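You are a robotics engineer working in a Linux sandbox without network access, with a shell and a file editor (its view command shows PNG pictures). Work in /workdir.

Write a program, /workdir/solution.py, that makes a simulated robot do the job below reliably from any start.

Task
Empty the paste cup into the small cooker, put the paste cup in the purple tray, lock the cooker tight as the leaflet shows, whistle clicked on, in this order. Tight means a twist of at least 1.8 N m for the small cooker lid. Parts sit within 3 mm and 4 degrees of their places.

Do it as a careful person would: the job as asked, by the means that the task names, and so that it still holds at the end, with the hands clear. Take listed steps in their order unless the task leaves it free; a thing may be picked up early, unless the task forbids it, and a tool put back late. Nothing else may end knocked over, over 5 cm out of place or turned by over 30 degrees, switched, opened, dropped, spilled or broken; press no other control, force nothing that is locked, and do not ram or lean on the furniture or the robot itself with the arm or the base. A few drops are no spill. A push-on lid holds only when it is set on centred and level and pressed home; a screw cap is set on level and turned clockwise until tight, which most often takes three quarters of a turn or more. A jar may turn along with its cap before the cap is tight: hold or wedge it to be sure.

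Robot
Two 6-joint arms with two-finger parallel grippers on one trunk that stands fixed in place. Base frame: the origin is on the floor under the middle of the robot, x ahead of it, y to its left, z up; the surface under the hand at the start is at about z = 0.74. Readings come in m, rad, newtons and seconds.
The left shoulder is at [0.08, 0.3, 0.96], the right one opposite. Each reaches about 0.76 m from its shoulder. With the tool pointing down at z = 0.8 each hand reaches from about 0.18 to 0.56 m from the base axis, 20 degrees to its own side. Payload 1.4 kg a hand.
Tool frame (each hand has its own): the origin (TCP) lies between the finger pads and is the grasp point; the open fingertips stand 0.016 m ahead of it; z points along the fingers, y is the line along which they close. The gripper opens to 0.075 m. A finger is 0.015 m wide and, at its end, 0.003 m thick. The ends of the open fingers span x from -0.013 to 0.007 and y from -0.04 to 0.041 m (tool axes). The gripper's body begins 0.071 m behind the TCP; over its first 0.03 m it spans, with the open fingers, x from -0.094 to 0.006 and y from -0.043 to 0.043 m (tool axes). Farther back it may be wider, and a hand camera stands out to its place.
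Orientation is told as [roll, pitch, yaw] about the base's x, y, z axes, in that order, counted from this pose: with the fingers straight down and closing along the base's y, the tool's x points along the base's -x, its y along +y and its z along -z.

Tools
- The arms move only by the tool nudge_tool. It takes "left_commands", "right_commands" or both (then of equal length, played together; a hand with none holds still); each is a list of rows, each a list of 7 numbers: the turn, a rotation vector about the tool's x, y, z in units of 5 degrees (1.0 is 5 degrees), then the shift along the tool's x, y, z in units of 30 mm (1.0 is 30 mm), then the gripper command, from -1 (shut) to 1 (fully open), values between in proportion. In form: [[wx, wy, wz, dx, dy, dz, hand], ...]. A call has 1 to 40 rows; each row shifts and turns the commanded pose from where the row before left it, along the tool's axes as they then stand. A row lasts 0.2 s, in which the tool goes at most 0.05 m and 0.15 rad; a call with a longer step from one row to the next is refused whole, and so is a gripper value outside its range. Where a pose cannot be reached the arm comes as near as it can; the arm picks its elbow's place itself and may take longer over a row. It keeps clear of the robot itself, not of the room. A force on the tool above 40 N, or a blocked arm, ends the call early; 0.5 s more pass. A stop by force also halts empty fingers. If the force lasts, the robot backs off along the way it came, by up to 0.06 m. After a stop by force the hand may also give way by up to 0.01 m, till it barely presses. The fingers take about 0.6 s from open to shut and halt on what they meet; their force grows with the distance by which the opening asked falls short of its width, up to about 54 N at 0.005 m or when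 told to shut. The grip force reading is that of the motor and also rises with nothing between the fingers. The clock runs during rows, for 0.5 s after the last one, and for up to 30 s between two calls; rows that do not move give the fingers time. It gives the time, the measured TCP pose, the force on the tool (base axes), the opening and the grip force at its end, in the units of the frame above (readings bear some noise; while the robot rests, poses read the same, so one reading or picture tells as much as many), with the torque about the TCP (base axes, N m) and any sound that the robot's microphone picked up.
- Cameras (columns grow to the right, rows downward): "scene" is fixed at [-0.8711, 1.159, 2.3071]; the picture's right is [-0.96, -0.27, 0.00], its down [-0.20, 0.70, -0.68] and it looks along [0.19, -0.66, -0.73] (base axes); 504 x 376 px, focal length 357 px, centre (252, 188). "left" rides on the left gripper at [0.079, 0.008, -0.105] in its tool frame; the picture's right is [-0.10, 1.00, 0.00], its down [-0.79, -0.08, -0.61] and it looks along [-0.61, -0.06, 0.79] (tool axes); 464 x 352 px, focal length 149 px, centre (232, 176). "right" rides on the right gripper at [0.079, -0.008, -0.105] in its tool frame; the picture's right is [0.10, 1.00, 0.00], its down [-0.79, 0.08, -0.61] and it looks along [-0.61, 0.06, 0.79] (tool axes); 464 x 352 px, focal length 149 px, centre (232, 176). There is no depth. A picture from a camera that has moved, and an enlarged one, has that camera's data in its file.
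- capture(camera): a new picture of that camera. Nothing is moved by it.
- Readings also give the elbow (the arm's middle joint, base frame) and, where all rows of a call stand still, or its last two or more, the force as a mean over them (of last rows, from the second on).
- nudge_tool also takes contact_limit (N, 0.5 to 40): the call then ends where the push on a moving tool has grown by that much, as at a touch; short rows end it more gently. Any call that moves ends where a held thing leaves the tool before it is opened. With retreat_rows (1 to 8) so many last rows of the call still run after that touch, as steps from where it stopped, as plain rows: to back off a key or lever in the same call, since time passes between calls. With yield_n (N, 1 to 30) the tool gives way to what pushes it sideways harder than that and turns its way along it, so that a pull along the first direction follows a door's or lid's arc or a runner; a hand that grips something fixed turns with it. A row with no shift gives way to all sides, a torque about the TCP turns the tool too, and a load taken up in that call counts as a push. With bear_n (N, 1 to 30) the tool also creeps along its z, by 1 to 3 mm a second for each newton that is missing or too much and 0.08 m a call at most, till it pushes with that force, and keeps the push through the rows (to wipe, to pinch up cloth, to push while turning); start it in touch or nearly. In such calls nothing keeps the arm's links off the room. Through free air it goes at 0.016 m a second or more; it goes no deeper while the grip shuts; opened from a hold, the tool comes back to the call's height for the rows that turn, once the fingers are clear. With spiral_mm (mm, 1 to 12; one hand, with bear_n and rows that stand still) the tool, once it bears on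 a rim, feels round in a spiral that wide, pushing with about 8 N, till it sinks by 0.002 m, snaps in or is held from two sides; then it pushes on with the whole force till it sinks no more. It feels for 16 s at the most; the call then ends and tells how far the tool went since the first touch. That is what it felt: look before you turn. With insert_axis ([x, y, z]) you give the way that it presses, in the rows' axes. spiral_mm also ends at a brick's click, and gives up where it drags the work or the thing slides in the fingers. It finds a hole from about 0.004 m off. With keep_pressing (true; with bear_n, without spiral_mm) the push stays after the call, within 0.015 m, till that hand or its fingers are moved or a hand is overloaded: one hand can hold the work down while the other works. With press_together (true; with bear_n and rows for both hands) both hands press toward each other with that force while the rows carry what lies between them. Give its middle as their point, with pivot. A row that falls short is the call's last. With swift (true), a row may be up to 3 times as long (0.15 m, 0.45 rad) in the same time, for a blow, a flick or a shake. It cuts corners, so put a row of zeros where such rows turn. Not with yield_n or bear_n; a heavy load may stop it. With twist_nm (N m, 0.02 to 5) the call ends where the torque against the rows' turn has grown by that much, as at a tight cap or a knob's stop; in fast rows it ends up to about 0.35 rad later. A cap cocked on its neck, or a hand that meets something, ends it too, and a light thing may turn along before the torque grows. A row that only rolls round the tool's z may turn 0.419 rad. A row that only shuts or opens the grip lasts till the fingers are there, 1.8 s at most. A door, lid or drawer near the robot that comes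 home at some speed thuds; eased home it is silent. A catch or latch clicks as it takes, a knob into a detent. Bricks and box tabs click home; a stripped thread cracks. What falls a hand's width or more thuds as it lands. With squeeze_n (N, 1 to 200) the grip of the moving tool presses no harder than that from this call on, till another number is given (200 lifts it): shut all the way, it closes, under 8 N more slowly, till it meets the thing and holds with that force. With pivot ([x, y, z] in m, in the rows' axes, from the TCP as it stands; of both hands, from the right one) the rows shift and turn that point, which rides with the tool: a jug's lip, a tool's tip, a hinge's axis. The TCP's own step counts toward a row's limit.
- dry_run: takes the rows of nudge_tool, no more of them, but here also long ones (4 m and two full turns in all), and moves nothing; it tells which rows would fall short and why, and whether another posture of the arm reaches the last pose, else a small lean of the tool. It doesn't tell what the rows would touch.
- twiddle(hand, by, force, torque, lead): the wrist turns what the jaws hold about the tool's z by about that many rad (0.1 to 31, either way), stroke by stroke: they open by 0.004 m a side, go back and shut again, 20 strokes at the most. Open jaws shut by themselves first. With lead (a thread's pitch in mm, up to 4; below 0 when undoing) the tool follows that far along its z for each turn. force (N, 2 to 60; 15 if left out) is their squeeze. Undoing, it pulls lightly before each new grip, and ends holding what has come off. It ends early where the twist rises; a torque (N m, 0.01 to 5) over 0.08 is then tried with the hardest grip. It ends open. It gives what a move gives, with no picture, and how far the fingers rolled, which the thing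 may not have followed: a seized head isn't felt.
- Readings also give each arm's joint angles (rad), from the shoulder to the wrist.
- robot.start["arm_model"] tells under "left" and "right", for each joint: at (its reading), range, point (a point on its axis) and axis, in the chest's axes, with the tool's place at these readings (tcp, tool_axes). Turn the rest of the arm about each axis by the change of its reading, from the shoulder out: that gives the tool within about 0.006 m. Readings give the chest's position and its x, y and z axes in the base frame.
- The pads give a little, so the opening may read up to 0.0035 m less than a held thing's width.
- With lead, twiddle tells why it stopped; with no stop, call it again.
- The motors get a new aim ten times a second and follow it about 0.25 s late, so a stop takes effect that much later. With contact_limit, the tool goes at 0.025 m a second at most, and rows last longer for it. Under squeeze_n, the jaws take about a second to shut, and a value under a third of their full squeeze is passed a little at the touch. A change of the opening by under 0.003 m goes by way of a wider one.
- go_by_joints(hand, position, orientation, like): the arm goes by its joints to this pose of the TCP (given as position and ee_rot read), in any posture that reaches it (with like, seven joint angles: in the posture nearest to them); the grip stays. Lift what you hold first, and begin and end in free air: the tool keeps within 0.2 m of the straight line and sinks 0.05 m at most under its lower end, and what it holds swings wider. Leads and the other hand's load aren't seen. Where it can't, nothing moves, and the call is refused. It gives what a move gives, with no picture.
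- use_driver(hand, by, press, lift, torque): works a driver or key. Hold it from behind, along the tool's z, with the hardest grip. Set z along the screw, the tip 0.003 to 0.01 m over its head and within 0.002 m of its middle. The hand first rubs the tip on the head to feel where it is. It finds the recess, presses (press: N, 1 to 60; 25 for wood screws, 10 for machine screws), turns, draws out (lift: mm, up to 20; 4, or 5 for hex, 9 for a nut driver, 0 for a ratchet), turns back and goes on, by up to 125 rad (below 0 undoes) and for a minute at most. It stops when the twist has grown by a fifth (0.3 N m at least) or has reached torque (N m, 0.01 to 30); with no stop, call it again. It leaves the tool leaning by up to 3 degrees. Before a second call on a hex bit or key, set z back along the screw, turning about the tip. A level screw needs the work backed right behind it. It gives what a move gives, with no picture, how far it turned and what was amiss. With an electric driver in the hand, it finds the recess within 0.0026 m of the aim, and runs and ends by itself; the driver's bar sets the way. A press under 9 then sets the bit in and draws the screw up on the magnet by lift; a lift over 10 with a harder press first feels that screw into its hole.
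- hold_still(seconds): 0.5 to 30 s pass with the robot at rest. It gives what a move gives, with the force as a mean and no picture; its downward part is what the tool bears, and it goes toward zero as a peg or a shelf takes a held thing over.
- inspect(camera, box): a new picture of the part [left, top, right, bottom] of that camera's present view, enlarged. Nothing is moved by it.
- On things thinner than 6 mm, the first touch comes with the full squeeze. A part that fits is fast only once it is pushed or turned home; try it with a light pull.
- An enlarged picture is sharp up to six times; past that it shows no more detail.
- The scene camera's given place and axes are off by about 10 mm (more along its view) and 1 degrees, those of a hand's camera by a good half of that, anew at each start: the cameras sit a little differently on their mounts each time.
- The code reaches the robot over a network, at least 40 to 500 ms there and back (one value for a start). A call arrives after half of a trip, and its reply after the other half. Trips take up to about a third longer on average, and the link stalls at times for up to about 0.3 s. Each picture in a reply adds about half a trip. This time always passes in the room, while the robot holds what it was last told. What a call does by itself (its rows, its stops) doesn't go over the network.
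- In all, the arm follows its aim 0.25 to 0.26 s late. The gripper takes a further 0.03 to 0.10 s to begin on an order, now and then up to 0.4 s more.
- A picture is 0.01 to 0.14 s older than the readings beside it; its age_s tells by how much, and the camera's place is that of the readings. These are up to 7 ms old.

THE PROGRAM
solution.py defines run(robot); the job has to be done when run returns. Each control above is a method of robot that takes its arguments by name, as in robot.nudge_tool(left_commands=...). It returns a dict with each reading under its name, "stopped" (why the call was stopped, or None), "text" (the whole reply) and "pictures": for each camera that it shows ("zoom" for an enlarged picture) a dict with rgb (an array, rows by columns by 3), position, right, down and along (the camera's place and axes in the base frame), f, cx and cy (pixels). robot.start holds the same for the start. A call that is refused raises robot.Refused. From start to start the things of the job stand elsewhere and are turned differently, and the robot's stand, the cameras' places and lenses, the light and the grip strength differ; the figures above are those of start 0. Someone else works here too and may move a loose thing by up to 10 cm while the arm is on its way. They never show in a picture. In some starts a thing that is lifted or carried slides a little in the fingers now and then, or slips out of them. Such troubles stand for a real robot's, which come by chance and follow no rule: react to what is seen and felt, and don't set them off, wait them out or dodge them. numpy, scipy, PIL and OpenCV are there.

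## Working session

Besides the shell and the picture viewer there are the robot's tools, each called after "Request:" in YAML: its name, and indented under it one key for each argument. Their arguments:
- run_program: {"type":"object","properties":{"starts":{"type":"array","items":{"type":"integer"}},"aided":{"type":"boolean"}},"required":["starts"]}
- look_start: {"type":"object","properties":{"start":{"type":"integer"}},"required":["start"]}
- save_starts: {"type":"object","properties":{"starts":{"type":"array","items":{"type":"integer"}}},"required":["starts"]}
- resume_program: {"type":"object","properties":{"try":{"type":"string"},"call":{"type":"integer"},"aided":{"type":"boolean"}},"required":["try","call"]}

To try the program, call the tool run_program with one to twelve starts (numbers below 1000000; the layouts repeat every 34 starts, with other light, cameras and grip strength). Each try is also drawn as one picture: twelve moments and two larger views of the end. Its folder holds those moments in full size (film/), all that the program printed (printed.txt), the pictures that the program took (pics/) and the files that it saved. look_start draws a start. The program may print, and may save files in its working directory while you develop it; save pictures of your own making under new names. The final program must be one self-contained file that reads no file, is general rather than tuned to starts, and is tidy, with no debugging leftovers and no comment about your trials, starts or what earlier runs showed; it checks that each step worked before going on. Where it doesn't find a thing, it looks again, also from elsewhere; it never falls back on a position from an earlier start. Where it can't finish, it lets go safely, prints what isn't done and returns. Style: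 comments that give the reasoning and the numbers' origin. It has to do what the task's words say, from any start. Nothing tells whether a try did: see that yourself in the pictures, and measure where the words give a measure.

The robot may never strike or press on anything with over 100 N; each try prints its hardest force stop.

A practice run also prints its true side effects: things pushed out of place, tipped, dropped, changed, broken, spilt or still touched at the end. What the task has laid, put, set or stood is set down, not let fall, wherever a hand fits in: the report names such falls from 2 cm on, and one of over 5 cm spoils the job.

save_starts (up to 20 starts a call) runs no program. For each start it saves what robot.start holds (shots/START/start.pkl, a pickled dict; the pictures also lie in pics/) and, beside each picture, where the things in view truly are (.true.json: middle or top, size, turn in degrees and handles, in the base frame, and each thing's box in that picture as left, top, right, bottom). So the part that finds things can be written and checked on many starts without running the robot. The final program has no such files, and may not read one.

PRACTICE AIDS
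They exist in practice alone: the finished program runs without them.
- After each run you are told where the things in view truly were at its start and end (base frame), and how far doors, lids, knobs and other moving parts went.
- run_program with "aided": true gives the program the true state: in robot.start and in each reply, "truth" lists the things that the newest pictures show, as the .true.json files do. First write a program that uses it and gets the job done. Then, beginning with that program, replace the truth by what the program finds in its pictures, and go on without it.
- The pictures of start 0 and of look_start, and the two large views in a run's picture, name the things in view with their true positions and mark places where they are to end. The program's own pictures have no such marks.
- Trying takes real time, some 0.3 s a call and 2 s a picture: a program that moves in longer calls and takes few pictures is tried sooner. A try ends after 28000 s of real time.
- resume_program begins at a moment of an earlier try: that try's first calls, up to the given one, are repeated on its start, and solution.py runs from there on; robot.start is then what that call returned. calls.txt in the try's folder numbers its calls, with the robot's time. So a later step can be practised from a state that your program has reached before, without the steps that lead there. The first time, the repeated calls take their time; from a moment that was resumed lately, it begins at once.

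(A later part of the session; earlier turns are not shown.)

```bash
cd /workdir; cat src/20_arm.py src/30_things.py
```

```text
# ---------------------------------------------------------------------- arms

JOINTS = [0, 1, 3, 4, 5, 6]  # of the seven reported joints, the third is fixed
OPEN = 0.075
# How far a joint rests behind its command after a move (friction over stiffness, and play), and its stiffness
# in N m per rad. Both come from the joints' step responses; the lag is refined while the arm works.
LAG = np.array([0.6, 1.15, 0.9, 0.9, 0.75, 0.6]) * DEG
STIFFNESS = np.array([80.0, 80.0, 80.0, 10.0, 10.0, 10.0])
PLAY = np.array([0.19, 0.07, 0.04, 0.04, 0.15, 0.0]) * DEG  # by this a link trails its motor, as the cameras measure
SCATTER = 0.7 * DEG  # sticking and slipping never changes the lag by more than this
SHOULDER = np.eye(6)[1]  # a positive turn of it lowers the hand


class Arm:
    """Kinematics and command state of one arm.

    Joint angles are base, shoulder, elbow, wrist pitch, wrist yaw and roll. They are always the true
    ones: the motors' readings less their play, plus `offset`. The cameras calibrate that offset, the pose
    of the arm's `foot`, and the `mount` of its camera.
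    """

    def __init__(self, start, name):
        self.name = name
        self.side = 1 if name == "left" else -1
        model, chest = start["arm_model"][name], np.array(start["chest position"])
        point, axis = np.array(model["point"])[JOINTS] + chest, np.array(model["axis"])[JOINTS]
        tool = shift(*(chest + model["tcp"]))
        tool[:3, :3] = Rotation.from_matrix(np.transpose(model["tool_axes"])).as_matrix()
        wrist = point[5] + axis[5] * ((point[4] - point[5]) @ axis[5])  # where the last two axes cross
        self.base = np.r_[point[0, :2], point[1, 2]]
        self.foot = shift(*self.base)
        self.links = length(np.diff([self.base, *point[1:4], wrist], axis=0))
        self.wrist_to_tool = (origin(tool) - wrist) @ tool[:3, :3]
        self.offset, self.play = np.zeros(6), np.zeros(6)
        # The model's readings and ranges, carried over to the angles used here.
        self.q = self.solve(tool)
        self.sign = np.sign((self.screws()[:3].T * axis).sum(1))
        self.zero = self.q - self.sign * np.array(model["at"])[JOINTS]
        self.limits = np.sort(self.zero + self.sign * np.array(model["range"])[JOINTS].T, axis=0)
        self.limits[0, 2] = 15 * DEG  # a straighter elbow has no reach left to correct with
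        self.reading = self.sensed(start)
        self.read(start)
        self.command = self.q.copy()
        self.opening = OPEN
        self.lag, self.bias = LAG.copy(), np.zeros(6)  # the bias is the lead that the arm's own weight takes
        self.force, self.point = np.zeros(3), np.zeros(3)  # what the tool is to exert, and where on it (tool axes)
        self.travel = np.zeros(6)  # of each joint, since the last picture
        # The camera's nominal mount, from the robot's description.
        along = np.array([-0.610, -0.060 * self.side, 0.790])
        right = np.array([-0.060 * self.side, 0.610, 0.0])
        self.mount = shift(0.0792, 0.0079 * self.side, -0.1048)
        self.mount[:3, :3] = np.transpose([v / length(v) for v in (right, np.cross(along, right), along)])

    def sensed(self, reply):
        """The motors' angles, from the reported tool pose, which has finer digits than the joint readings."""
        pose = shift(*reply[self.name + "_position"] - self.base)
        pose[:3, :3] = Rotation.from_euler("xyz", reply[self.name + "_ee_rot"]).as_matrix()
        return self.solve(self.foot @ pose @ DOWN)

    def read(self, reply):
        before, self.reading = self.reading, self.sensed(reply)
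        self.play = np.clip(self.play + self.reading - before, -PLAY, PLAY)
        self.q = self.reading - self.play + self.offset
        self.width = reply[self.name + "_width"]
        self.wrench = np.r_[reply[self.name + "_wrist_torque"],
                            reply.get(self.name + "_mean force", reply[self.name + "_contact_force"])]

    def chain(self, q):
        """The tool pose, and the places of base, shoulder, elbow, wrist pitch joint and wrist centre."""
        base, shoulder, elbow, pitch, yaw, roll = np.moveaxis(q, -1, 0)
        slope = vectors(0, shoulder, shoulder + elbow, shoulder + elbow + pitch + np.pi / 2)
        out, drop = (np.cumsum(np.insert(self.links * f(slope), 0, 0, axis=-1), -1) for f in (np.cos, np.sin))
        points = vectors(out * np.cos(base)[..., None], out * np.sin(base)[..., None], -drop)
        tool = turn(2, base) @ turn(1, shoulder + elbow + pitch) @ turn(0, yaw) @ DOWN @ turn(2, roll)
        tool[..., :3, 3] = points[..., 4, :] + tool[..., :3, :3] @ self.wrist_to_tool
        return self.foot @ tool, place(self.foot, points)

    def tool(self, q=None):
        return self.chain(self.q if q is None else q)[0]

    def camera(self):
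        return self.tool() @ self.mount

    def solve(self, tool):
        """Joint angles for tool poses, elbow up. A pose out of reach gives a straight elbow."""
        tool = invert(self.foot) @ tool
        x, y, z = np.moveaxis(origin(tool) - tool[..., :3, :3] @ self.wrist_to_tool, -1, 0)
        base = np.arctan2(y, x)
        seen = turn(2, -base) @ tool
        slope, yaw = np.arctan2(-seen[..., 0, 2], -seen[..., 2, 2]), np.arcsin(np.clip(seen[..., 1, 2], -1, 1))
        roll = heading(DOWN @ turn(0, -yaw) @ turn(1, -slope) @ seen)
        first, upper, fore, last = self.links
        out, drop = np.hypot(x, y) - first + last * np.sin(slope), -z - last * np.cos(slope)
        elbow = np.arccos(np.clip((out**2 + drop**2 - upper**2 - fore**2) / (2 * upper * fore), -1, 1))
        shoulder = np.arctan2(drop, out) - np.arctan2(fore * np.sin(elbow), upper + fore * np.cos(elbow))
        return vectors(base, shoulder, elbow, slope - shoulder - elbow, yaw, roll)

    def slack(self, q):
        """The angle by which a posture stays inside the joint ranges; negative if it does not."""
        q = q - self.offset
        return np.minimum(q - self.limits[0], self.limits[1] - q).min(-1)

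    def screws(self, q=None):
        q = self.q if q is None else q
        tool, points = self.chain(q)
        link = self.foot @ turn(2, q[0]) @ turn(1, q[1:4].sum())
        axes = np.array([self.foot[:3, 2], link[:3, 1], link[:3, 1], link[:3, 1], link[:3, 0], tool[:3, 2]])
        return screws(axes, points[[0, 1, 2, 3, 4, 4]])

    def jacobian(self, q, point):
        """The velocity of a point on the tool (tool axes) for each joint."""
        twist, at = self.screws(q), place(self.tool(q), np.array([point]))[0]
        return twist[3:] + np.cross(twist[:3].T, at).T

    def deflection(self, q, force, point):
        """How far the command must lead the joints for a point on the tool to exert a force."""
        return force @ self.jacobian(q, point) / STIFFNESS

    def sag(self, q):
        return self.deflection(q, self.force, self.point)

    def lead(self):
        """How far the command leads each joint, beyond what its weight and the tool's force take."""
        return self.command - (self.q - self.offset) - self.sag(self.q) - self.bias

    def aim(self, q, lead=0.0):
        """The command for a posture. With no lead, friction holds the joints equally well both ways."""
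        return np.clip(q - self.offset + self.sag(q) + self.bias + lead, *self.limits)

    def commands(self, path):
        """Commands that make the soft, sticky joints follow a path, and how each joint is driven at its end.

        A joint only moves once its command leads it by the friction lag, so the lead swings over to that
        lag as soon as the path asks for about 0.15 degrees in a new direction.
        """
        last, lead, commands, driven = self.q, self.lead(), [], np.zeros(6)
        for q in path:
            change, last = q - last, q
            lead = lead + 14 * change
            driven = np.where(abs(change) < 1e-9, driven, np.sign(lead) * (abs(lead) >= self.lag))
            lead = np.clip(lead, -self.lag, self.lag)
            commands.append(self.aim(q, lead))
        return np.array(commands), driven

    def learn(self, driven):
        """After a move through free air, each driven joint shows its lag. What is no mere scatter counts in full."""
        surprise = (self.lead() - driven * self.lag) * abs(driven)
        scatter = np.clip(surprise, -SCATTER, SCATTER)
        self.bias = self.bias + surprise - 0.7 * scatter
        self.lag = np.clip(self.lag + 0.1 * scatter * driven, 0.6 * LAG, 1.6 * LAG)


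def paced(arm, path, pace):
    """Resample a joint path into rows that start and end gently; pace 1 is about 0.2 m a second."""
    tools = arm.tool(path)
    steps = difference(tools[:-1], tools[1:])
    cost = np.max([length(steps[:, :3]) / 0.13, length(steps[:, 3:]) / 0.04,
                   abs(np.diff(path, axis=0)).max(1) / 0.16], axis=0) + 1e-9
    way = np.r_[0, np.cumsum(cost)]
    count = int(way[-1] / pace) + 3
    speed = np.minimum(np.minimum(np.arange(count) + 1, count - np.arange(count)), 3)
    marks = np.cumsum(speed) / speed.sum() * way[-1]
    return np.transpose([np.interp(marks, way, joint) for joint in path.T])


class Motors:
    """Sends joint commands to the robot as rows and keeps the arms' readings up to date."""

    def __init__(self, robot):
        self.robot = robot
        self.arms = [Arm(robot.start, name) for name in ("left", "right")]
        self.heard = ""

    def take(self, reply):
        for arm in self.arms:
            before = arm.q
            arm.read(reply)
            arm.travel += abs(arm.q - before)
        self.heard += " ".join(line for line in reply["text"].splitlines() if "heard" in line)

    def send(self, commands, rest=1):
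        """Play {arm: joint commands} together, then rest for some rows."""
        count = max(map(len, commands.values())) + rest
        poses = {}
        for arm, goals in commands.items():
            goals = np.vstack([arm.command, *goals])
            poses[arm] = arm.tool(goals[np.minimum(np.arange(count + 1), len(goals) - 1)])
            arm.command = goals[-1]
        steps = {arm: difference(pose[:-1], pose[1:]) for arm, pose in poses.items()}
        # A row may turn 0.15 rad and go 0.05 m; longer ones are cut into equal parts.
        parts = np.max([np.maximum(length(s[:, :3]) / 0.145, length(s[:, 3:]) / 0.048) for s in steps.values()], 0)
        rows = {arm: [] for arm in steps}
        for arm, (index, n) in itertools.product(steps, enumerate(parts.astype(int) + 1)):
            spin, way = steps[arm][index, :3] / n, steps[arm][index, 3:] / n
            for part in range(n):
                along = Rotation.from_rotvec(-spin * part).apply(way)
                rows[arm].append(np.r_[spin / (5 * DEG), along / 0.03, 2 * arm.opening / OPEN - 1].tolist())
        for first in range(0, len(rows[arm]), 40):
            reply = self.robot.nudge_tool(**{a.name + "_commands": r[first:first + 40] for a, r in rows.items()})
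            self.take(reply)
            if reply["stopped"]:
                self.give_up(commands, "the arm was stopped: " + reply["stopped"])
        # An arm that keeps clear of the robot falls short without a stop.
        if any(abs(arm.lead()).max() > 12 * DEG for arm in commands):
            self.give_up(commands, "the arm fell short")

    def give_up(self, arms, why):
        """After a stop the robot takes its command back to where the arm stands."""
        for arm in arms:
            arm.command = arm.reading.copy()
        raise Trouble(why)

    def follow(self, paths, pace=1.0, touch=False):
        """Move along {arm: joint path}. With `touch` the arm may end in contact, which teaches nothing."""
        plans = {arm: arm.commands(paced(arm, np.vstack([arm.q, path]), pace)) for arm, path in paths.items()}
        self.send({arm: plan[0] for arm, plan in plans.items()})
        if not touch:
            for arm, (_, driven) in plans.items():
                arm.learn(driven)

    def adjust(self, arm, change):
        """Move joints by tiny angles: each must first take up its friction lag in that direction."""
        way, lead = np.sign(change), arm.lead()
        lead = np.where(way == 0, lead, way * np.maximum(0.9 * arm.lag, way * lead))
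        self.send({arm: [arm.aim(arm.q + change, lead)]})
        arm.learn(way)

    def sink(self, arm, point, depth):
        """Lower a point of the tool at 2 cm a second with the shoulder alone.

        Whatever friction does, the point then stays on one known arc. Each millimetre that it is
        stopped short presses with about 0.4 N.
        """
        angles = np.linspace(0, -depth / arm.jacobian(arm.q, point)[2, 1], int(abs(depth) / 0.004) + 2)
        self.send({arm: [arm.aim(arm.q + angle * SHOULDER, arm.lag * SHOULDER) for angle in angles]})

    def exert(self, arm, force, point):
        """Change the force that a point of the tool exerts, in a few even steps."""
        before = arm.sag(arm.q)
        arm.force, arm.point = force, point
        goal = np.clip(arm.command + arm.sag(arm.q) - before, *arm.limits)
        self.send({arm: np.linspace(arm.command, goal, 5)[1:]})

    def jaws(self, arm, opening):
        """Set the opening while the arm rests without pushing."""
        arm.opening = opening
        try:
            self.send({arm: [arm.aim(arm.q)]}, rest=3)
        except Trouble:  # the jolt of letting go of something fixed can halt the fingers
            self.send({arm: [arm.aim(arm.q)]}, rest=3)
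# -------------------------------------------------------------------- things
# Each thing has its frame at the middle of its foot, with x along its handle. Sizes are the parts' own,
# measured on them.

GREY, PURPLE, YELLOW, STEEL, RED, DARK, WHITE, GLOSS, ANY = range(9)  # colour features; ANY expects nothing


def ring(radius, z, count):
    angle = (np.arange(count) + 0.5) * 2 * np.pi / count
    return vectors(radius * np.cos(angle), radius * np.sin(angle), z)


class Drum:
    """An upright cylinder, or a ring if it has a hole."""

    def __init__(self, radius, low, high, hole=-1.0):
        self.radius, self.low, self.high, self.hole = radius, low, high, hole

    def sideways(self, x, y):
        out = np.hypot(x, y)
        return np.maximum(out - self.radius, self.hole - out)

    def distance(self, points):
        side = self.sideways(points[..., 0], points[..., 1])
        level = np.maximum(points[..., 2] - self.high, self.low - points[..., 2])
        return np.hypot(np.maximum(side, 0), np.maximum(level, 0)) + np.minimum(np.maximum(side, level), 0)

    def skin(self):
        count = int(self.radius / 0.003) + 6
        return np.vstack([ring(self.radius, z, count) for z in (self.low, self.high)])


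class Block(Drum):
    """A box, given by its spans along x and y."""

    def __init__(self, xs, ys, low, high):
        self.xs, self.ys, self.low, self.high = xs, ys, low, high

    def sideways(self, x, y):
        x, y = np.maximum(self.xs[0] - x, x - self.xs[1]), np.maximum(self.ys[0] - y, y - self.ys[1])
        return np.hypot(np.maximum(x, 0), np.maximum(y, 0)) + np.minimum(np.maximum(x, y), 0)

    def skin(self):
        return np.array(list(itertools.product(np.linspace(*self.xs, 6), self.ys, (self.low, self.high))))


# An outline is a function of the eye's place in the thing's frame. It gives one row for each edge point:
# the point, the outward normal, the tangent, the feature found inside, and how far inside to test it.

def edge_rows(points, normals, tangents, feature, inset):
    points, normals, tangents = np.broadcast_arrays(points, normals, tangents)
    return np.hstack([points, normals, tangents, np.tile([feature, inset], (len(points), 1))])


def wall(points, normals, high, feature, inset):
    """An upright wall's outline is its foot where it faces the eye, and its top where it faces away."""
    def outline(eye):
        facing = ((eye - points) * normals).sum(1) > 0
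        seen = np.c_[points[:, :2], np.where(facing == (eye[2] > points[:, 2]), points[:, 2], high)]
        return edge_rows(seen, normals, np.cross([0, 0, 1], normals), feature, inset)
    return outline


def arc(radius, z, feature, inset, count=40):
    """The foot of a round wall, on the side that faces the eye."""
    def outline(eye):
        angle = np.arctan2(eye[1], eye[0]) + np.linspace(-0.9, 0.9, count) * np.arccos(min(radius / length(eye[:2]), 1))
        normals = vectors(np.cos(angle), np.sin(angle), 0)
        rows = edge_rows(radius * normals + [0, 0, z], normals, np.cross([0, 0, 1], normals), feature, inset)
        return rows if length(eye[:2]) > 0.4 * abs(eye[2] - z) + radius else rows[:0]  # hidden from above
    return outline


def circle(radius, low, high, feature, inset, count=60, hole=False):
    return wall(ring(radius, low, count), ring(-1.0 if hole else 1.0, 0, count), high, feature, inset)


def border(corners, feature, inset, spacing=0.008):
    """A wall through corners (x, y, low, high) that run anticlockwise, and its mirror image about x."""
    corners, points, normals = np.array(corners), [], []
    for a, b in zip(corners, corners[1:]):
        count = int(length((b - a)[:2]) / spacing) + 1
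        points += [a + (b - a) * (i + 0.5) / count for i in range(count)]
        normals += [np.array([b[1] - a[1], a[0] - b[0], 0]) / length((b - a)[:2])] * count
    points, normals = np.vstack([points, np.multiply(points, [1, -1, 1, 1])]), np.array(normals)
    return wall(points[:, :3], np.vstack([normals, normals * [1, -1, 1]]), points[:, 3], feature, inset)


def flanks(xs, ys, low, high, feature=ANY):
    """The two upright lines at which a wall through some points turns away from the eye."""
    corners = vectors(xs, ys, 0)
    middle = corners.mean(0)

    def outline(eye):
        rays, sight = (corners - eye)[:, :2], (middle - eye)[:2]
        angle = np.arctan2(rays @ [-sight[1], sight[0]], rays @ sight)
        points = corners[np.repeat([angle.argmin(), angle.argmax()], 5)]
        rows = edge_rows(points + vectors(0, 0, np.tile(np.linspace(low, high, 5), 2)), points - middle, [0, 0, 1], feature, 0.004)
        return rows if length(rays).min() > 0.6 * abs(eye[2] - high) else rows[:0]  # too short from above
    return outline


def silhouette(profile, feature, inset, count):
    """The outline of a convex turned shape from any side; its profile is given as corners (radius, z)."""
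    corners = np.vstack([ring(radius, z, 48) for radius, z in profile])

    def outline(eye):
        rays, sight = corners - eye, corners.mean(0) - eye
        flat = rays @ null_space(sight[None]) / (rays @ sight)[:, None]
        hull = cv2.convexHull(flat.astype(np.float32), returnPoints=False)[:, 0]
        hull = np.r_[hull, hull[0]]
        way = np.r_[0, np.cumsum(length(np.diff(flat[hull], axis=0)))]
        at = np.interp((np.arange(count) + 0.5) / count * way[-1], way, np.arange(len(hull)))
        first, second = corners[hull[at.astype(int)]], corners[hull[at.astype(int) + 1]]
        points = first + (at % 1)[:, None] * (second - first)
        return edge_rows(points, points - corners.mean(0), unit(second - first), feature, inset)
    return outline


class Thing:
    """A part with its shape for planning (`solids`), for finding (`spots`) and for measuring (`edges`).

    `spots` are (feature, points, weight) that do not depend on how it is turned. `pose` is relative to
    `parent`: an arm's tool, another thing, or None for the base frame. Once it has been `handled`, it may
    have fallen into one of its odd `stances` on the floor; a tall thing then shows its `side` spots.
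    """

    def __init__(self, name, solids, spots, edges, turns=False, weight=0.0, centre=(0, 0, 0), stances=None, side=None):
        self.name, self.solids, self.spots, self.edges, self.turns = name, solids, spots, edges, turns
        self.weight, self.centre, self.stances, self.side = weight, np.array([centre], float), stances, side
        self.pose = self.parent = None
        self.hidden = self.handled = self.fallen = self.full = False
        self.skin = np.vstack([solid.skin() for solid in solids]) if solids else None
        self.size = length(self.skin).max() if solids else 0.0

    def world(self):
        if self.parent is None:
            return self.pose
        return (self.parent.tool() if isinstance(self.parent, Arm) else self.parent.world()) @ self.pose

    def holder(self):
        return self.parent if isinstance(self.parent, Arm) else None

    def outline(self, eye):
        """All edge rows, with their normals turned square to the line of sight."""
        rows = np.vstack([edge(eye) for edge in self.edges])
        square = unit(np.cross(rows[:, 6:9], rows[:, :3] - eye))
        rows[:, 3:6] = square * np.sign((square * rows[:, 3:6]).sum(1))[:, None]
        return rows

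    def distance(self, points):
        return np.min([solid.distance(points) for solid in self.solids], axis=0)


TRAY_FLOOR = 0.004
TRAY_HALF = np.array([0.11, 0.155])
GASKET_REST = 0.014  # the gasket waits on four posts, which stand crosswise in the tray
GASKET_RADIUS = 0.0765  # of the middle of its section
POT_TOP = 0.108
GASKET_SEAT = 0.105  # the ledge inside the pot's rim
LID_SEAT = 0.098  # the skirt of a seated lid reaches 10 mm below the pot's rim
PIN_TOP, WHISTLE_SEAT = 0.0485, 0.0355  # above the lid's foot
HANDLE_END = 0.2138


def handle(low, high):
    """Solids and outlines of the long handle, which the pot and the lid have alike."""
    corners = np.array([(HANDLE_END, 0), (HANDLE_END, 0.0085), (0.2072, 0.0139), (0.14, 0.0124), (0.115, 0.0177), (0.09, 0.0184)])
    ends = flanks(*np.vstack([corners, corners * [1, -1]]).T, low + 0.003, high - 0.003, GLOSS)

    def tip(eye):
        rows = ends(eye)
        return rows[rows[:, 0] > 0.2]
    return ([Block((0.071, 0.125), (-0.0185, 0.0185), low, high), Block((0.12, HANDLE_END), (-0.014, 0.014), low, high)],
            [border([(x, y, low, high) for x, y in corners], GLOSS, 0.005), tip])


def lying(radius, pivot, tilt):
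    """A round thing on its side, at all headings about a point of its axis."""
    return turn(2, np.arange(0, 360, 20) * DEG) @ shift(-pivot, 0, radius) @ turn(1, tilt * DEG)


def back(radius, heights):
    """Points along the upper side of a thing that is `lying`."""
    across = np.array([-0.55, 0, 0.55])[:, None]
    return vectors(-radius * np.cos(across), radius * np.sin(across), heights).reshape(-1, 3)


def halo(radius, z):
    """A level ring about a point on the axis of a thing that is `lying`."""
    return ring(radius, 0, 12)[:, ::-1] + [0, 0, z]


def leaning(radius):
    """A flat round thing with one edge on the floor and the other up on something, at all headings."""
    way, tilt = np.arange(0, 360, 30)[:, None] * DEG, np.array([7, 14, 22, 31, 41]) * DEG
    return (turn(2, way) @ shift(z=radius * np.sin(tilt)) @ turn(1, tilt) @ turn(2, -way)).reshape(-1, 4, 4)


def make_things():
    # Upright steel walls mirror the table, so only their upper faces look grey.
    blocks, edges = handle(0.0737, 0.0888)
    pot = Thing(
        "pot",
        [Drum(0.076, 0, 0.1), Drum(0.0845, 0.101, 0.108), Block((-0.104, -0.075), (-0.023, 0.023), 0.077, 0.086), *blocks],
        [(GREY, ring(0.079, 0.107, 24), 1), (GREY, ring(0.06, 0.107, 12), -0.4), (GREY, ring(0.098, 0.107, 16), -0.6)],
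        [circle(0.0842, 0.1075, 0.108, GREY, 0.004), circle(0.0738, 0.1028, 0.1056, GREY, 0.004, 48, hole=True), *edges,
         flanks(*ring(0.0759, 0, 120).T[:2], 0.015, 0.07), arc(0.0752, 0.0078, ANY, 0.004, 12),
         border([(-0.088, 0.023, 0.0783, 0.085), (-0.104, 0.023, 0.0783, 0.085), (-0.104, 0, 0.0783, 0.085)], GREY, 0.005)],
        turns=True)
    blocks, edges = handle(0.017, 0.0316)
    lid = Thing(
        "lid",
        [Drum(0.089, 0, 0.016), Drum(0.05, 0.01, 0.025), Drum(0.004, 0.02, 0.05),
         Block((0.1, 0.195), (-0.0107, 0.0107), 0, 0.017), *blocks],
        [(GREY, ring(0.035, 0.025, 8), 0.5), (GREY, ring(0.064, 0.02, 20), 0.5), (GREY, ring(0.105, 0.006, 24), -1)],
        [circle(0.0866, 0.0131, 0.0167, GREY, 0.005, 72), arc(0.0882, 0, ANY, 0.004, 24), *edges,
         border([(0.19, 0.0107, 0.001, 0.017), (0.11, 0.0107, 0.001, 0.017)], GLOSS, 0.005)],
        turns=True, weight=3.2, centre=(0.03, 0, 0.02), stances=leaning(0.089))
    gasket = Thing(
        "gasket", [Drum(0.0805, 0, 0.006, hole=0.0725)],
        [(DARK, ring(GASKET_RADIUS, 0.003, 24), 1), (DARK, ring(0.063, 0.003, 12), -0.5),
         (DARK, ring(0.09, 0.003, 12), -0.5)],
        [circle(0.0805, 0.0005, 0.0041, DARK, 0.004), circle(0.0721, 0.0005, 0.0041, DARK, 0.004, hole=True)],
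        weight=0.2, stances=leaning(0.0805))
    cup = Thing(
        "cup", [Drum(0.028, 0, 0.072)],
        [(YELLOW, ring(0.018, 0.072, 12), 1), (YELLOW, ring(0.038, 0.072, 12), -1)],
        [circle(0.0274, 0.0715, 0.0715, STEEL, 0.004, 36),
         silhouette([(0.0232, 0), (0.0247, 0.002), (0.0276, 0.0715)], STEEL, 0.004, 28)],
        weight=1.0, centre=(0, 0, 0.03), stances=lying(0.0247, 0.036, 87.6),
        side=[(STEEL, back(0.026, [0.006, 0.026, 0.046, 0.066]), 1), (STEEL, halo(0.05, 0.036) * [1, 0.8, 1], -1)])
    whistle = Thing(
        "whistle", [Drum(0.014, 0, 0.018), Drum(0.011, 0.018, 0.031)],
        [(RED, ring(0.006, 0.029, 6), 1), (RED, ring(0.024, 0.025, 10), -1)],
        [silhouette([(0.0111, 0.0192), (0.0111, 0.029), (0.0092, 0.0306), (0.003, 0.031)], RED, 0.004, 36),
         silhouette([(0.012, 0), (0.014, 0.003), (0.014, 0.015), (0.0111, 0.0192)], ANY, 0.004, 24)],
        weight=0.6, centre=(0, 0, 0.012), stances=lying(0.015, 0.025, 93),
        side=[(RED, back(0.011, [0.024, 0.028]), 1), (RED, halo(0.022, 0.025), -1),
              (GREY, back(0.014, [0.005, 0.012]), 0.4), (GREY, halo(0.03, 0.015), -0.4)])
    cup.full = True
    sides = [[(0.1092, 0), (0.1092, 0.14)], [(0.095, 0.1542), (-0.095, 0.1542)], [(-0.1092, 0.14), (-0.1092, 0)]]
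    tray = Thing(
        "tray",
        [Block((x - 0.004, x + 0.004), (-0.155, 0.155), 0, 0.014) for x in (-0.106, 0.106)]
        + [Block((-0.11, 0.11), (y - 0.004, y + 0.004), 0, 0.014) for y in (-0.151, 0.151)],
        [(PURPLE, ring(r, 0, int(110 * r) + 3), 2.5 * r * (1 - (r / 0.18)**2)) for r in np.arange(0.015, 0.21, 0.02)],
        [border([(x, y, 0.009, 0.009) for x, y in side], PURPLE, 0.006, 0.012) for side in sides], turns=True)
    # The gasket's posts and the leaflet are only ever obstacles. The leaflet faces the robot and leans back.
    spans = [((middle - 0.01, middle + 0.01), (-0.003, 0.003)) for middle in (-GASKET_RADIUS, GASKET_RADIUS)]
    posts = Thing("posts", [Block(*span[::way], 0, GASKET_REST) for span in spans for way in (1, -1)], [], [])
    across = np.linspace(-0.2, 0.2, 15)
    leaflet = Thing(
        "leaflet", [Block((x, 0.2), (-0.26, 0.26), 0, top) for x, top in ((0, 0.09), (0.03, 0.18), (0.06, 0.27))],
        [(WHITE, vectors(0.42 * z, across, z), 0.3) for z in (0.01, 0.05, 0.09, 0.13)]
        + [(WHITE, vectors(-0.012, across, 0), -0.8), (WHITE, vectors(0.004, [-0.23, 0.23], 0.008), -0.3)], [])
    return tray, pot, lid, cup, gasket, whistle, posts, leaflet


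# A finger's section at some heights along the tool's z: its thickness at the camera's side (x = 5.6 mm)
# and the x of its far edge, in mm.
FINGER_Z = np.array([-62, -41, -33, -25, -17, -9, -1, 7, 13.4, 15.5])
FINGER_THICKNESS = np.array([22, 20.3, 17, 13.6, 10.1, 7.1, 5.8, 4.3, 3.1, 1.5])
FINGER_FAR = np.array([-85, -55, -47.3, -40.8, -34.3, -28.1, -21.5, -13.4, -6.9, -4.4])


def finger_edges(width, side, z):
    """Points on a finger's outer near edge, inner near edge and far edge."""
    inner = width * 500 - 0.12
    return [vectors(x, side * y, z) / 1000 for x, y in (
        (5.6, inner + np.interp(z, FINGER_Z, FINGER_THICKNESS)), (5.6, inner),
        (np.interp(z, FINGER_Z, FINGER_FAR), inner + 0.041 * (15 - z)))]


def make_fingers(arm):
    """The fingers as a thing of known place, by which the camera's mount is calibrated."""
    def outline(_):
        rows = []
        for side in (-1, 1):
            near = finger_edges(arm.width, side, np.linspace(-38, 12.5, 30))[0]
            far = finger_edges(arm.width, side, np.linspace(-23, 12, 22))[2]
            tip = vectors(0.0051, side * (arm.width / 2 + np.array([0.0006, 0.0009, 0.0012])), 0.016)
            for points, normal in ((near, [0, side, 0]), (far, [0, -side, 0]), (tip, [0, 0, 1])):
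                rows.append(edge_rows(points, normal, np.gradient(points, axis=0) * 1000, DARK, 0.0015))
        return np.vstack(rows)
    fingers = Thing("fingers", [], [], [outline])
    fingers.pose, fingers.parent = np.eye(4), arm
    return fingers


def balls(points, radius):
    return np.concatenate([points, np.broadcast_to(radius, points.shape[:-1])[..., None]], -1)


def hand_parts(width):
    """The hand as convex groups of balls (x, y, z, radius) in tool axes; the fingers come first."""
    parts = []
    for side in (-1, 1):
        outer, inner, far = finger_edges(width, side, FINGER_Z)
        parts.append(balls(np.vstack([outer, inner, far, (outer + far)[:5] / 2]), 0.0005))
    body = itertools.product(np.linspace(-0.08, -0.008, 4), np.linspace(-0.04, 0.04, 4), [-0.085])
    return parts + [balls(np.array(list(body)), 0.017), balls(vectors(-0.044, 0, [-0.115, -0.14, -0.166]), 0.034),
                    np.array([[0.086, 0, -0.113, 0.02], [0.055, 0, -0.125, 0.01], [0.025, 0, -0.125, 0.01]])]


def link_parts(joints):
    """Upper arm, forearm and wrist link as rows of balls in the base frame."""
    parts = []
    for first, count, radius in ((1, 5, 0.04), (2, 7, 0.035), (3, 2, 0.038)):
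        a, b = joints[..., first:first + 1, :], joints[..., first + 1:first + 2, :]
        parts.append(balls(a + (b - a) * np.linspace(0, 1, count)[:, None], radius))
    return parts


def arm_parts(arm, q, width):
    tool, joints = arm.chain(q)
    return [balls(place(tool, part[:, :3]), part[:, 3]) for part in hand_parts(width)] + link_parts(joints)
```

```bash
cd /workdir; cat src/40_vision.py
```

```text
# -------------------------------------------------------------------- vision

class Picture:
    """A hand camera's picture, its colour features, and the parts of it that the arms cover."""

    def __init__(self, data, arm, arms):
        self.arm, self.focal, self.centre = arm, data["f"], np.array([data["cx"], data["cy"]])
        rgb = data["rgb"].astype(np.float32)
        self.size = np.array(rgb.shape[1::-1])
        self.colour = cv2.GaussianBlur(rgb / 255, (0, 0), 0.7)
        # Log ratios of the channels do not change with brightness; the added 12 calms the noise in the dark.
        # Wood has red/blue near e^0.8 and red/green near e^0.45; a colour cast moves these by about 0.1.
        red, green, blue = np.moveaxis(np.log(cv2.GaussianBlur(rgb, (0, 0), 0.8) + 12), -1, 0)
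        greenish, bright = green - (red + blue) / 2, np.maximum(np.maximum(red, green), blue)
        grey = np.clip((0.5 - np.hypot(red - blue, 1.7 * greenish)) / 0.35, 0, 1)
        yellow = (greenish - 0.1) / 0.2
        self.features = np.clip(np.dstack([
            grey, (blue - green - 0.08) / 0.25, yellow, np.maximum(grey, yellow), (red - green - 0.6) / 0.3,
            (5.3 - bright) / 1.3, grey * (bright - 4.5) / 0.5, np.maximum(grey, (4.6 - bright) / 0.6), 0 * grey]), 0, 1)
        self.free = np.ones(rgb.shape[:2], np.uint8)
        for each in arms:
            for part in arm_parts(each, each.q, each.width)[:4 if each is arm else None]:
                self.cover(part, 0.002 if each is arm else 0.008)

    def cover(self, part, margin):
        corners = np.array(list(itertools.product((-0.75, 0.75), repeat=3)))
        points = (part[:, None, :3] + (part[:, None, 3:] + margin) * corners).reshape(-1, 3)
        pixels, depth = self.project(invert(self.arm.camera()), points)
        if (depth > 0.02).sum() > 2:
            cv2.fillConvexPoly(self.free, cv2.convexHull(pixels[depth > 0.02].astype(np.int32)), 0)

    def project(self, view, points):
        """Pixels and depths of points; `view` is their frame as seen from the camera."""
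        points = place(view, points)
        depth = points[..., 2]
        return self.centre + self.focal * points[..., :2] / np.maximum(depth, 0.005)[..., None], depth

    def index(self, pixels):
        column, row = np.moveaxis(np.clip(pixels, 0, self.size - 1).astype(int), -1, 0)
        return row, column

    def shows(self, pixels, masked=True):
        inside = ((pixels > 2) & (pixels < self.size - 2)).all(-1)
        return inside & (self.free[self.index(pixels)] > 0) if masked else inside

    def feature(self, pixels, which):
        return self.features[(*self.index(pixels), np.asarray(which, int))]

    def spot_score(self, view, spots):
        """How well the colours fit a thing at each of many places; zero where too little of it shows."""
        score, enough = 0, True
        for which, points, weight in spots:
            pixels, _ = self.project(view, points)
            shown = self.shows(pixels)
            score = score + weight * (self.feature(pixels, which) * shown).sum(-1) / np.maximum(shown.sum(-1), 1)
            enough = enough & (shown.mean(-1) > 0.55)
        return score * enough

    def contrast(self, view, rows, wide=1.0):
        """How much more of its feature lies inside each edge point than outside it."""
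        step = rows[:, 3:6] * rows[:, 10:] * wide
        inner, outer = (self.project(view, rows[:, :3] + way * step)[0] for way in (-1, 1))
        change = length(self.colour[self.index(inner)] - self.colour[self.index(outer)])
        return self.feature(inner, rows[:, 9]) - self.feature(outer, rows[:, 9]) + np.minimum(change, 0.25)

    def find_edges(self, view, rows, reach, count):
        """The clearest edges that cross the outline's normals within `reach` pixels.

        Gives the outline's pixels and normals, and for each edge its offset and a quality from 0 to 1.
        """
        pixels, _ = self.project(view, rows[:, :3])
        outward, along = (self.project(view, rows[:, :3] + 1e-4 * rows[:, k:k + 3])[0] - pixels for k in (3, 6))
        along = unit(along)
        normal = along[:, ::-1] * [1, -1]
        normal *= np.sign((normal * outward).sum(1))[:, None]
        way = np.arange(-reach - 2, reach + 2.01, 0.5)
        line = pixels[:, None] + way[:, None] * normal[:, None]
        # Three lines side by side calm the grain and blur the edges that run askew.
        colour = np.mean([cv2.remap(self.colour, (line + side * along[:, None] - 0.5).astype(np.float32), None,
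                                    cv2.INTER_LINEAR, borderMode=cv2.BORDER_REPLICATE) for side in (-1.5, 0, 1.5)], 0)
        slope = length(colour[:, 2:] - colour[:, :-2])
        before, here, after = slope[:, 2:-4], slope[:, 3:-3], slope[:, 4:-2]
        feature = self.feature(line, rows[:, 9:10])
        likely = np.clip(0.35 + 0.25 * (rows[:, 9:10] == ANY) + 2 * (feature[:, :-8] - feature[:, 8:]), 0.1, 1)
        quality = np.minimum(np.sqrt(here / 0.06), 1) * likely * (here >= np.maximum(before, after)) * (here > 0.015)
        offset = way[4:-4] + 0.25 * (before - after) / np.minimum(before - 2 * here + after, -1e-9)
        best = np.argsort(-quality, axis=1)[:, :count]
        return pixels, normal, *(np.take_along_axis(values, best, 1) for values in (offset, quality))

    def slopes(self, view, rows, normal):
        """How many pixels each outline point goes along its normal for small moves of the thing."""
        pixels, _ = self.project(view @ small_move(1e-6 * np.eye(7, 6)), rows[:, :3])
        return ((pixels[:6] - pixels[6]) * normal).sum(-1).T / 1e-6

    def noise(self, view, rows):
        """The expected miss of each outline point in pixels: edges are good to 0.3 px, and shapes to 0.3 mm."""
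        return np.hypot(0.3, 0.0003 * self.focal / self.project(view, rows[:, :3])[1])


def nearest(offset, quality, guess, width):
    """For guessed offsets of the outline points: the edge that suits each best, and how well it does."""
    suits = quality * np.exp(-0.5 * ((offset - guess[..., None]) / width[:, None])**2)
    return offset[np.arange(len(offset)), suits.argmax(-1)], suits.max(-1)


def adjoint(pose):
    """Turns a small move in the pose's own axes into spin and velocity at the base origin."""
    axes = pose[:3, :3]
    return np.hstack([screws(axes.T, origin(pose)), np.vstack([0 * axes, axes])])


def spread(tilt, yaw, sideways, height):
    """A pose's standard deviations, from degrees and mm."""
    return np.array([tilt * DEG, tilt * DEG, yaw * DEG, sideways / 1000, sideways / 1000, height / 1000])


def slip(swing, slide, firm=0.3):
    """Standard deviations in tool axes for a held thing, which mostly swings (degrees) and slides (mm) on the pads."""
    return np.r_[np.array([firm, 1, firm]) * swing * DEG, np.array([1, firm / 2, 1]) * slide / 1000]


DRIFT = 0.15 * DEG  # of a joint's error over a move of one rad, as the cameras measure it
EVIDENCE = 60.0  # the log likelihood of an outline that lies on clear edges all round
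DOUBT = 5.0  # and what must be gained before a thing is believed to have shifted


class World:
    """What is known of the things and of the arms' errors: one Kalman filter.

    The motors' readings are off by degrees, but the things have known sizes and stand on a level table.
    So each picture tells both where a thing is and how the camera, and with it the hand, truly stands.
    """

    def __init__(self, motors):
        self.robot, self.arms = motors.robot, motors.arms
        self.things = make_things()
        self.tray, self.pot, self.lid, self.cup, self.gasket, self.whistle, self.posts, self.leaflet = self.things
        keys = [*self.things, *itertools.product(self.arms, ("joints", "foot", "mount"))]
        self.slot = {key: slice(6 * i, 6 * i + 6) for i, key in enumerate(keys)}
        self.cov = np.zeros((6 * len(keys), 6 * len(keys)))
        self.random = np.random.default_rng(0)
        self.lenses = motors.robot.start["pictures"]
        self.area = None  # corners of a part of the table that is known to be there
        for arm in self.arms:
            # The stated errors: 2 to 6 degrees for the hand, mostly from the wrist; about 5 mm and 0.5 degrees
            # for its camera. Yet the fingertips start only some millimetres off, so the errors cancel there.
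            both = np.r_[self.slot[arm, "joints"], self.slot[arm, "foot"]]
            alone = np.r_[np.array([0.4, 1.0, 0.7, 3.2, 1.5, 3.0]) * DEG, spread(0.8, 0, 15, 8) + 1e-6]
            tip = (adjoint(invert(arm.tool())) @ self.motion(arm))[3:, both]
            self.cov[np.ix_(both, both)] = np.linalg.inv(np.diag(alone**-2) + tip.T @ tip / 0.0035**2)
            self.loosen((arm, "mount"), spread(0.4, 0.4, 3.5, 6))

    def held(self, arm):
        return next((thing for thing in self.things if thing.parent is arm), None)

    def loosen(self, key, deviation):
        """Add to the uncertainty of a part of the state; a thing's is given in base axes, or if held in the tool's."""
        root = np.diag(deviation)
        if isinstance(key, Thing):
            root = adjoint(invert(key.pose if key.holder() else attitude(key.world()))) @ root
            root[2] *= key.turns  # a round thing's spin neither shows nor matters
        self.cov[self.slot[key], self.slot[key]] += root @ root.T

    def put(self, thing, pose, deviation, parent=None):
        """Start a thing's estimate anew at a pose in the base frame."""
        thing.parent, thing.pose = parent, np.eye(4)
        thing.pose = invert(thing.world()) @ pose
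        self.cov[self.slot[thing]] = self.cov[:, self.slot[thing]] = 0
        self.loosen(thing, deviation)

    def couple(self, pose, angle):
        """The lid is on, at a pose and some angle short of locked. It now places the pot, which it mostly hides."""
        self.put(self.lid, upright(*origin(pose)[:2], TABLE + LID_SEAT, heading(pose)), spread(0.3, 3, 4, 0.5))
        self.put(self.pot, self.lid.pose @ upright(0, 0, -LID_SEAT, -angle), spread(0, 3, 0.3, 0.3), self.lid)

    def motion(self, body):
        """How an arm's tool or a thing moves with each number of the state."""
        motion = np.zeros((6, len(self.cov)))
        if isinstance(body, Arm):
            motion[:, self.slot[body, "joints"]] = body.screws()
            motion[:, self.slot[body, "foot"]] = adjoint(body.foot)
        elif body is not None:
            motion = self.motion(body.parent)
            if body in self.slot:
                motion[:, self.slot[body]] = adjoint(body.world())
        return motion

    def view_motion(self, arm, thing):
        """How a thing moves before a camera with each number of the state, in the thing's own axes."""
        camera = self.motion(arm)
        camera[:, self.slot[arm, "mount"]] = adjoint(arm.camera())
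        return adjoint(invert(thing.world())) @ (self.motion(thing) - camera)

    def view_cov(self, arm, thing):
        motion = self.view_motion(arm, thing)
        return motion @ self.cov @ motion.T

    def state(self):
        return [(arm.offset, arm.foot, arm.mount) for arm in self.arms], [thing.pose for thing in self.things]

    def set_state(self, state, change=None):
        change = np.zeros(len(self.cov)) if change is None else change
        for arm, (offset, foot, mount) in zip(self.arms, state[0]):
            offset = offset + change[self.slot[arm, "joints"]]
            arm.q, arm.offset = arm.q + offset - arm.offset, offset
            arm.foot = foot @ small_move(change[self.slot[arm, "foot"]])
            arm.mount = mount @ small_move(change[self.slot[arm, "mount"]])
        for thing, pose in zip(self.things, state[1]):
            thing.pose = None if pose is None else pose @ small_move(change[self.slot[thing]])

    def visible(self, picture, thing, pose):
        """The outline rows of a thing at a pose that nothing hides, and their share of all rows."""
        eye = origin(picture.arm.camera())
        rows = thing.outline(place(invert(pose), eye[None])[0])
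        if thing.parent is self.lid and thing is self.pot:
            rows = rows[rows[:, 2] < LID_SEAT]
        pixels, depth = picture.project(invert(picture.arm.camera()) @ pose, rows[:, :3])
        shown = picture.shows(pixels, masked=bool(thing.solids)) & (depth > 0.02)
        points = place(pose, rows[:, :3])
        towards = (eye - points) / length(eye - points)[:, None]
        rays = points[:, None] + towards[:, None] * np.r_[0.006:0.06:0.004, 0.06:0.2:0.008][:, None]
        front = ((eye - rays) * towards[:, None]).sum(-1) > 0
        for other in self.things if thing.solids else ():
            if other.pose is not None and other.edges and other is not self.tray:
                gap = other.distance(place(invert(pose if other is thing else other.world()), rays))
                shown &= ~(front & (gap < (-0.002 if other is thing else 0.001))).any(1)
        return rows[shown], shown.mean()

    def match(self, picture, thing, pose, cov):
        """Search near a pose for the one whose outline lies on edges best. Gives it and its log likelihood."""
        values, axes = np.linalg.eigh(cov)
        scale, best = axes * np.sqrt(np.maximum(values, 0)), np.zeros(6)  # moves count in units of the expected error
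        for scatter in (1.2, 0.3):
            moved = pose @ small_move(scale @ best)
            rows, share = self.visible(picture, thing, moved)
            if share < 0.2:
                return pose, 0.0
            view, rows = invert(picture.arm.camera()) @ moved, rows[::1 + len(rows) // 150]
            noise, slopes = picture.noise(view, rows), picture.slopes(view, rows, picture.find_edges(view, rows, 1, 1)[1])
            slopes = slopes @ scale
            reach = min(2.5 * scatter * length(slopes).max() + 3 * noise.max(), 60)
            offset, quality = picture.find_edges(view, rows, reach, 8)[2:]
            offset = offset + (slopes @ best)[:, None]
            # Many random starts are drawn onto the nearest edges, and the worse half is dropped each time.
            tries = best + scatter * np.insert(self.random.normal(size=(511, 6)), 0, 0, axis=0)
            for count, wide in zip((128, 64, 32, 16, 8, 4, 2, 1), (5, 4, 3, 3, 2, 2, 1.6, 1.6)):
                width = wide * noise + 0.02 * (wide - 1.6) * reach
                target, suits = nearest(offset, quality, tries @ slopes.T, width)
                scores = EVIDENCE * suits.mean(1) - length(tries)**2 / 2
                keep = np.argsort(-scores)[:count]
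                pull = slopes.T * (EVIDENCE / len(rows) * suits[keep] / width**2)[:, None]
                tries = np.linalg.solve(np.eye(6) + pull @ slopes, pull @ target[keep, :, None])[..., 0]
            best = tries[0]
        return pose @ small_move(scale @ best), scores.max()

    def fit(self, picture, thing, pose, least=(0.42, 0.08)):
        """Update the filter from the edges along a thing's outline at `pose`.

        Gives the share of the outline that fits; or zero, and changes nothing, if that share, or its
        product with the contrast, is below the `least`.
        """
        arm, state, change = picture.arm, self.state(), np.zeros(len(self.cov))
        rows, _ = self.visible(picture, thing, pose)
        view = invert(arm.camera()) @ pose
        if len(rows) < 14:
            return 0.0
        noise = picture.noise(view, rows)
        for _ in range(3):
            pixels, normal, offset, quality = picture.find_edges(view, rows, 5 * noise.max(), 4)
            offset, suits = nearest(offset, quality, 0 * noise, 2 * noise)
            pixels = pixels + offset[:, None] * normal
            # Neighbouring points err alike, so a thing counts as 30 points at most, and all of its edges
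            # may lie a little too far out together.
            weight = suits / noise**2 * min(1, 30 / len(rows))
            weights = np.diag(weight) - np.outer(weight, weight) / (weight.sum() + 1 / noise.mean()**2)
            for _ in range(2):
                view = invert(arm.camera()) @ thing.world()
                misses = ((pixels - picture.project(view, rows[:, :3])[0]) * normal).sum(1)
                slopes = picture.slopes(view, rows, normal) @ self.view_motion(arm, thing)
                gain = np.linalg.solve(np.eye(len(change)) + self.cov @ slopes.T @ weights @ slopes, self.cov)
                change = gain @ slopes.T @ weights @ (misses + slopes @ change)
                self.set_state(state, change)
            view = invert(arm.camera()) @ thing.world()
        # Body and handle must each fit, else a thing that was turned would pass for unchanged.
        support, contrast = (suits > 0.05) & (abs(offset) < 2.5 * noise), picture.contrast(view, rows)
        far = (length(rows[:, :2]) > 0.095) & thing.turns
        fits = all(support[part].mean() > least[0] and support[part].mean() * contrast[part].mean() > least[1]
                   for part in (far, ~far) if part.sum() > 10)
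        surprise = change @ np.linalg.pinv(self.cov, hermitian=True, rcond=1e-12) @ change
        self.note = [(round(support[part].mean(), 2), round(contrast[part].mean(), 2)) for part in (~far, far) if part.sum() > 10], round(surprise)  #DEV
        if not fits or surprise > 40:  # six free numbers should give about 6
            self.set_state(state)
            return 0.0
        self.cov = (gain + gain.T) / 2
        return support.mean()

    def shoot(self, arm, box=None):
        reply = self.robot.capture(camera=arm.name) if box is None else self.robot.inspect(camera=arm.name, box=box)
        for each in self.arms:
            # The errors change somewhat with the posture, and a joint that has moved may lie elsewhere in its play.
            drift = DRIFT * np.sqrt(min(each.travel.max(), 1.5))
            self.loosen((each, "joints"), np.hypot(drift, 0.7 * np.minimum(each.travel, PLAY)))
            each.travel = np.zeros(6)
        return Picture(next(iter(reply["pictures"].values())), arm, self.arms)

    def calibrate(self, arm):
        """Measure the camera's mount from the outline of the open fingers."""
        picture, fingers = self.shoot(arm, [116, 120, 348, 296]), make_fingers(arm)
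        pose, _ = self.match(picture, fingers, fingers.world(), self.view_cov(arm, fingers))
        return self.fit(picture, fingers, pose)

    def frame(self, arm, things):
        """The part of a camera's view that holds some things, enlarged four times at the most."""
        lens = self.lenses[arm.name]
        points = np.vstack([place(invert(arm.camera()) @ thing.world(), thing.skin) for thing in things])
        pixels = [lens["cx"], lens["cy"]] + lens["f"] * points[:, :2] / np.maximum(points[:, 2:], 0.03)
        size = np.array(lens["rgb"].shape[1::-1])
        low, high = np.clip([pixels.min(0) - 14, pixels.max(0) + 14], 0, size)
        half = size * np.clip(((high - low) / size).max(), 0.25, 1) / 2
        middle = np.clip((low + high) / 2, half, size - half)
        return [int(corner) for corner in (*(middle - half), *(middle + half))]

    def track(self, picture, thing, slacks):
        """Measure a thing close to where it is believed to be, allowing it each of some ever larger shifts.

        A larger shift is believed only if the outline then fits clearly better.
        """
        cov, options = self.cov, []
        for rank, slack in enumerate(slacks):
            self.cov = cov.copy()
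            self.loosen(thing, slack)
            pose, score = self.match(picture, thing, thing.world(), self.view_cov(picture.arm, thing))
            options.append((score - DOUBT * rank, pose, self.cov))
        self.scores = [round(option[0] + DOUBT * rank) for rank, option in enumerate(options)]  #DEV
        _, pose, self.cov = max(options, key=lambda option: option[0])
        if self.fit(picture, thing, pose):
            return True
        self.cov = cov
        return False

    def floor(self, pose):
        """The height of the table or of the tray's floor under a pose."""
        inside = self.tray.pose is not None and (abs(origin(invert(self.tray.world()) @ pose)[:2]) < TRAY_HALF).all()
        return TABLE + TRAY_FLOOR * inside

    def candidates(self, picture, thing, stances, spots):
        """The few places and stances at which the colours fit a thing best; close to its last place, if it has one."""
        camera, xs, ys = picture.arm.camera(), np.arange(0.15, 0.85, 0.006), np.arange(-0.8, 0.75, 0.006)
        feet, eye = shift(xs[:, None], ys, TABLE), origin(camera)
        # Seen more than about 50 degrees off the vertical, things are too flat to tell apart.
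        near = length(origin(feet @ stances[0]) - eye) < (1.6 if thing.edges else 2.2) * (eye[2] - TABLE)
        if thing.pose is not None:
            near &= length(origin(feet - thing.world())[..., :2]) < 0.25
        views, each = invert(camera) @ feet[near], np.zeros((len(stances), *near.shape), np.float32)
        for scores, stance in zip(each, stances):
            scores[near] = picture.spot_score(views @ stance, spots)
        scores, found = each.max(0), []
        peaks = np.argwhere((scores == cv2.dilate(scores, np.ones((11, 11)))) & (scores > 0.2))
        for i, j in sorted(peaks, key=lambda peak: -scores[tuple(peak)])[:8]:
            stance = stances[each[:, i, j].argmax()]
            # The leaflet's drawings can look like the things, so what is seen against it does not count.
            top = origin(feet[i, j] @ stance @ shift(z=0 if thing.turns else thing.skin[:, 2].max()))
            sight = eye + (top - eye) * np.linspace(0.5, (eye[2] - TABLE) / (eye[2] - top[2]), 30)[:, None]
            if self.leaflet.pose is None or self.leaflet.distance(place(invert(self.leaflet.pose), sight)).min() > 0.002:
                found.append((scores[i, j], feet[i, j], stance))
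        return [(foot, stance) for score, foot, stance in found[:3] if score > found[0][0] - 0.25]

    def guesses(self, picture, thing):
        """Rough poses of a thing in a picture, each with how far it may be from resting just so."""
        height = GASKET_REST * (thing is self.gasket) + LID_SEAT * (thing is self.pot.parent)
        # All else stands level on its floor, but the gasket may be on its posts, off them, or askew.
        play = spread(1.5, 0, 0, 6) if thing is self.gasket else spread(0.2, 0, 0, 0.3)
        found = [(foot @ stance, play) for foot, stance in self.candidates(picture, thing, shift(z=[height]), thing.spots)]
        odd = self.candidates(picture, thing, thing.stances, thing.side or thing.spots) if thing.handled else []
        for foot, stance in odd:
            if thing.side:  # the colours tell its heading poorly, and it may rest on its body or tip toward its top
                found += [(foot @ turn(2, yaw * DEG) @ stance, spread(5, 12, 4, 2)) for yaw in (0, 35, -35, 180)]
            else:
                found.append((foot @ stance, spread(3.5, 0, 0, 8)))
        camera = picture.arm.camera()
        for pose, play in found:
            if thing.side:
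                pose = shift(z=self.floor(pose) - TABLE) @ pose
            if thing.turns:
                turned = pose @ turn(2, np.arange(0, 360, 4) * DEG)
                outlines = [thing.outline(origin(eye)) for eye in invert(turned) @ camera]
                pose = turned[np.argmax([
                    picture.contrast(view, rows, 1.5) @ picture.shows(picture.project(view, rows[:, :3])[0])
                    for view, rows in zip(invert(camera) @ turned, outlines)])]
            yield pose, play

    def detect(self, picture, thing):
        """Search the whole picture for a thing and start its estimate anew. Most of it has to show."""
        before, found = (thing.pose, thing.parent, self.cov.copy()), []
        for guess, play in list(self.guesses(picture, thing)):
            self.put(thing, guess, np.zeros(6))
            if not thing.edges:
                return True
            axes = adjoint(attitude(guess))
            cov = axes @ self.view_cov(picture.arm, thing) @ axes.T
            cov[3:5], cov[:, 3:5] = 0, 0  # the search has already taken up the camera's sideways error
            cov += np.diag((play + spread(0, 4, 12 if thing is self.tray else 7, 0))**2)
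            pose, evidence = self.match(picture, thing, guess, axes.T @ cov @ axes)
            rows, share = self.visible(picture, thing, pose)
            if share > 0.2:
                contrast = picture.contrast(invert(picture.arm.camera()) @ pose, rows).mean()
                found.append((contrast + evidence / EVIDENCE, contrast, pose, guess, play))
        self.scores = [(round(f[0] - f[1], 2), round(f[1], 2), round(lean(f[3]) / DEG)) for f in found]  #DEV
        _, contrast, pose, guess, play = max(found, key=lambda each: each[0], default=[0] * 5)
        if contrast > (0.8 if thing is self.tray else 0.35):
            # What the match has changed in height and tilt is the camera's error rather than the thing's.
            rest = upright(*origin(pose)[:2], guess[2, 3], heading(pose @ invert(guess))) @ attitude(guess)
            self.put(thing, rest, play + spread(0, 10, 50, 0))
            rows, share = self.visible(picture, thing, pose)
            whole = share > 0.55 and (not thing.turns or (rows[:, 0] > 0.095).sum() > 14)
            # The best of a whole picture fits by chance to some degree, so a new find must fit well.
            if whole and self.fit(picture, thing, pose, (0.62, 0.22)):
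                thing.fallen |= bool(lean(rest) > 60 * DEG)
                return True
        thing.pose, thing.parent, self.cov = before
        return False

    def find(self, picture, thing):
        """Measure a thing if it is as it was or has shifted a little; else, if it should show, search for it."""
        if thing.pose is None:
            return self.detect(picture, thing)
        if thing.holder():
            return self.track(picture, thing, [slip(0.7, 0.3), slip(4, 3), slip(12, 9)])
        share = self.visible(picture, thing, thing.world())[1]
        if share < 0.2:
            return False
        if thing.parent is self.lid:  # the pot can only turn under it, and the whistle sits on its axis
            return self.track(picture, thing, [spread(0, 0.5, 0, 0), spread(0, 6, 0, 0)])
        slacks = [spread(0, 0.3, 0.4, 0), spread(0.5, 4, 5, 0.5)][:1 + (share > 0.45)]
        return self.track(picture, thing, slacks) or share > 0.45 and self.detect(picture, thing)
```

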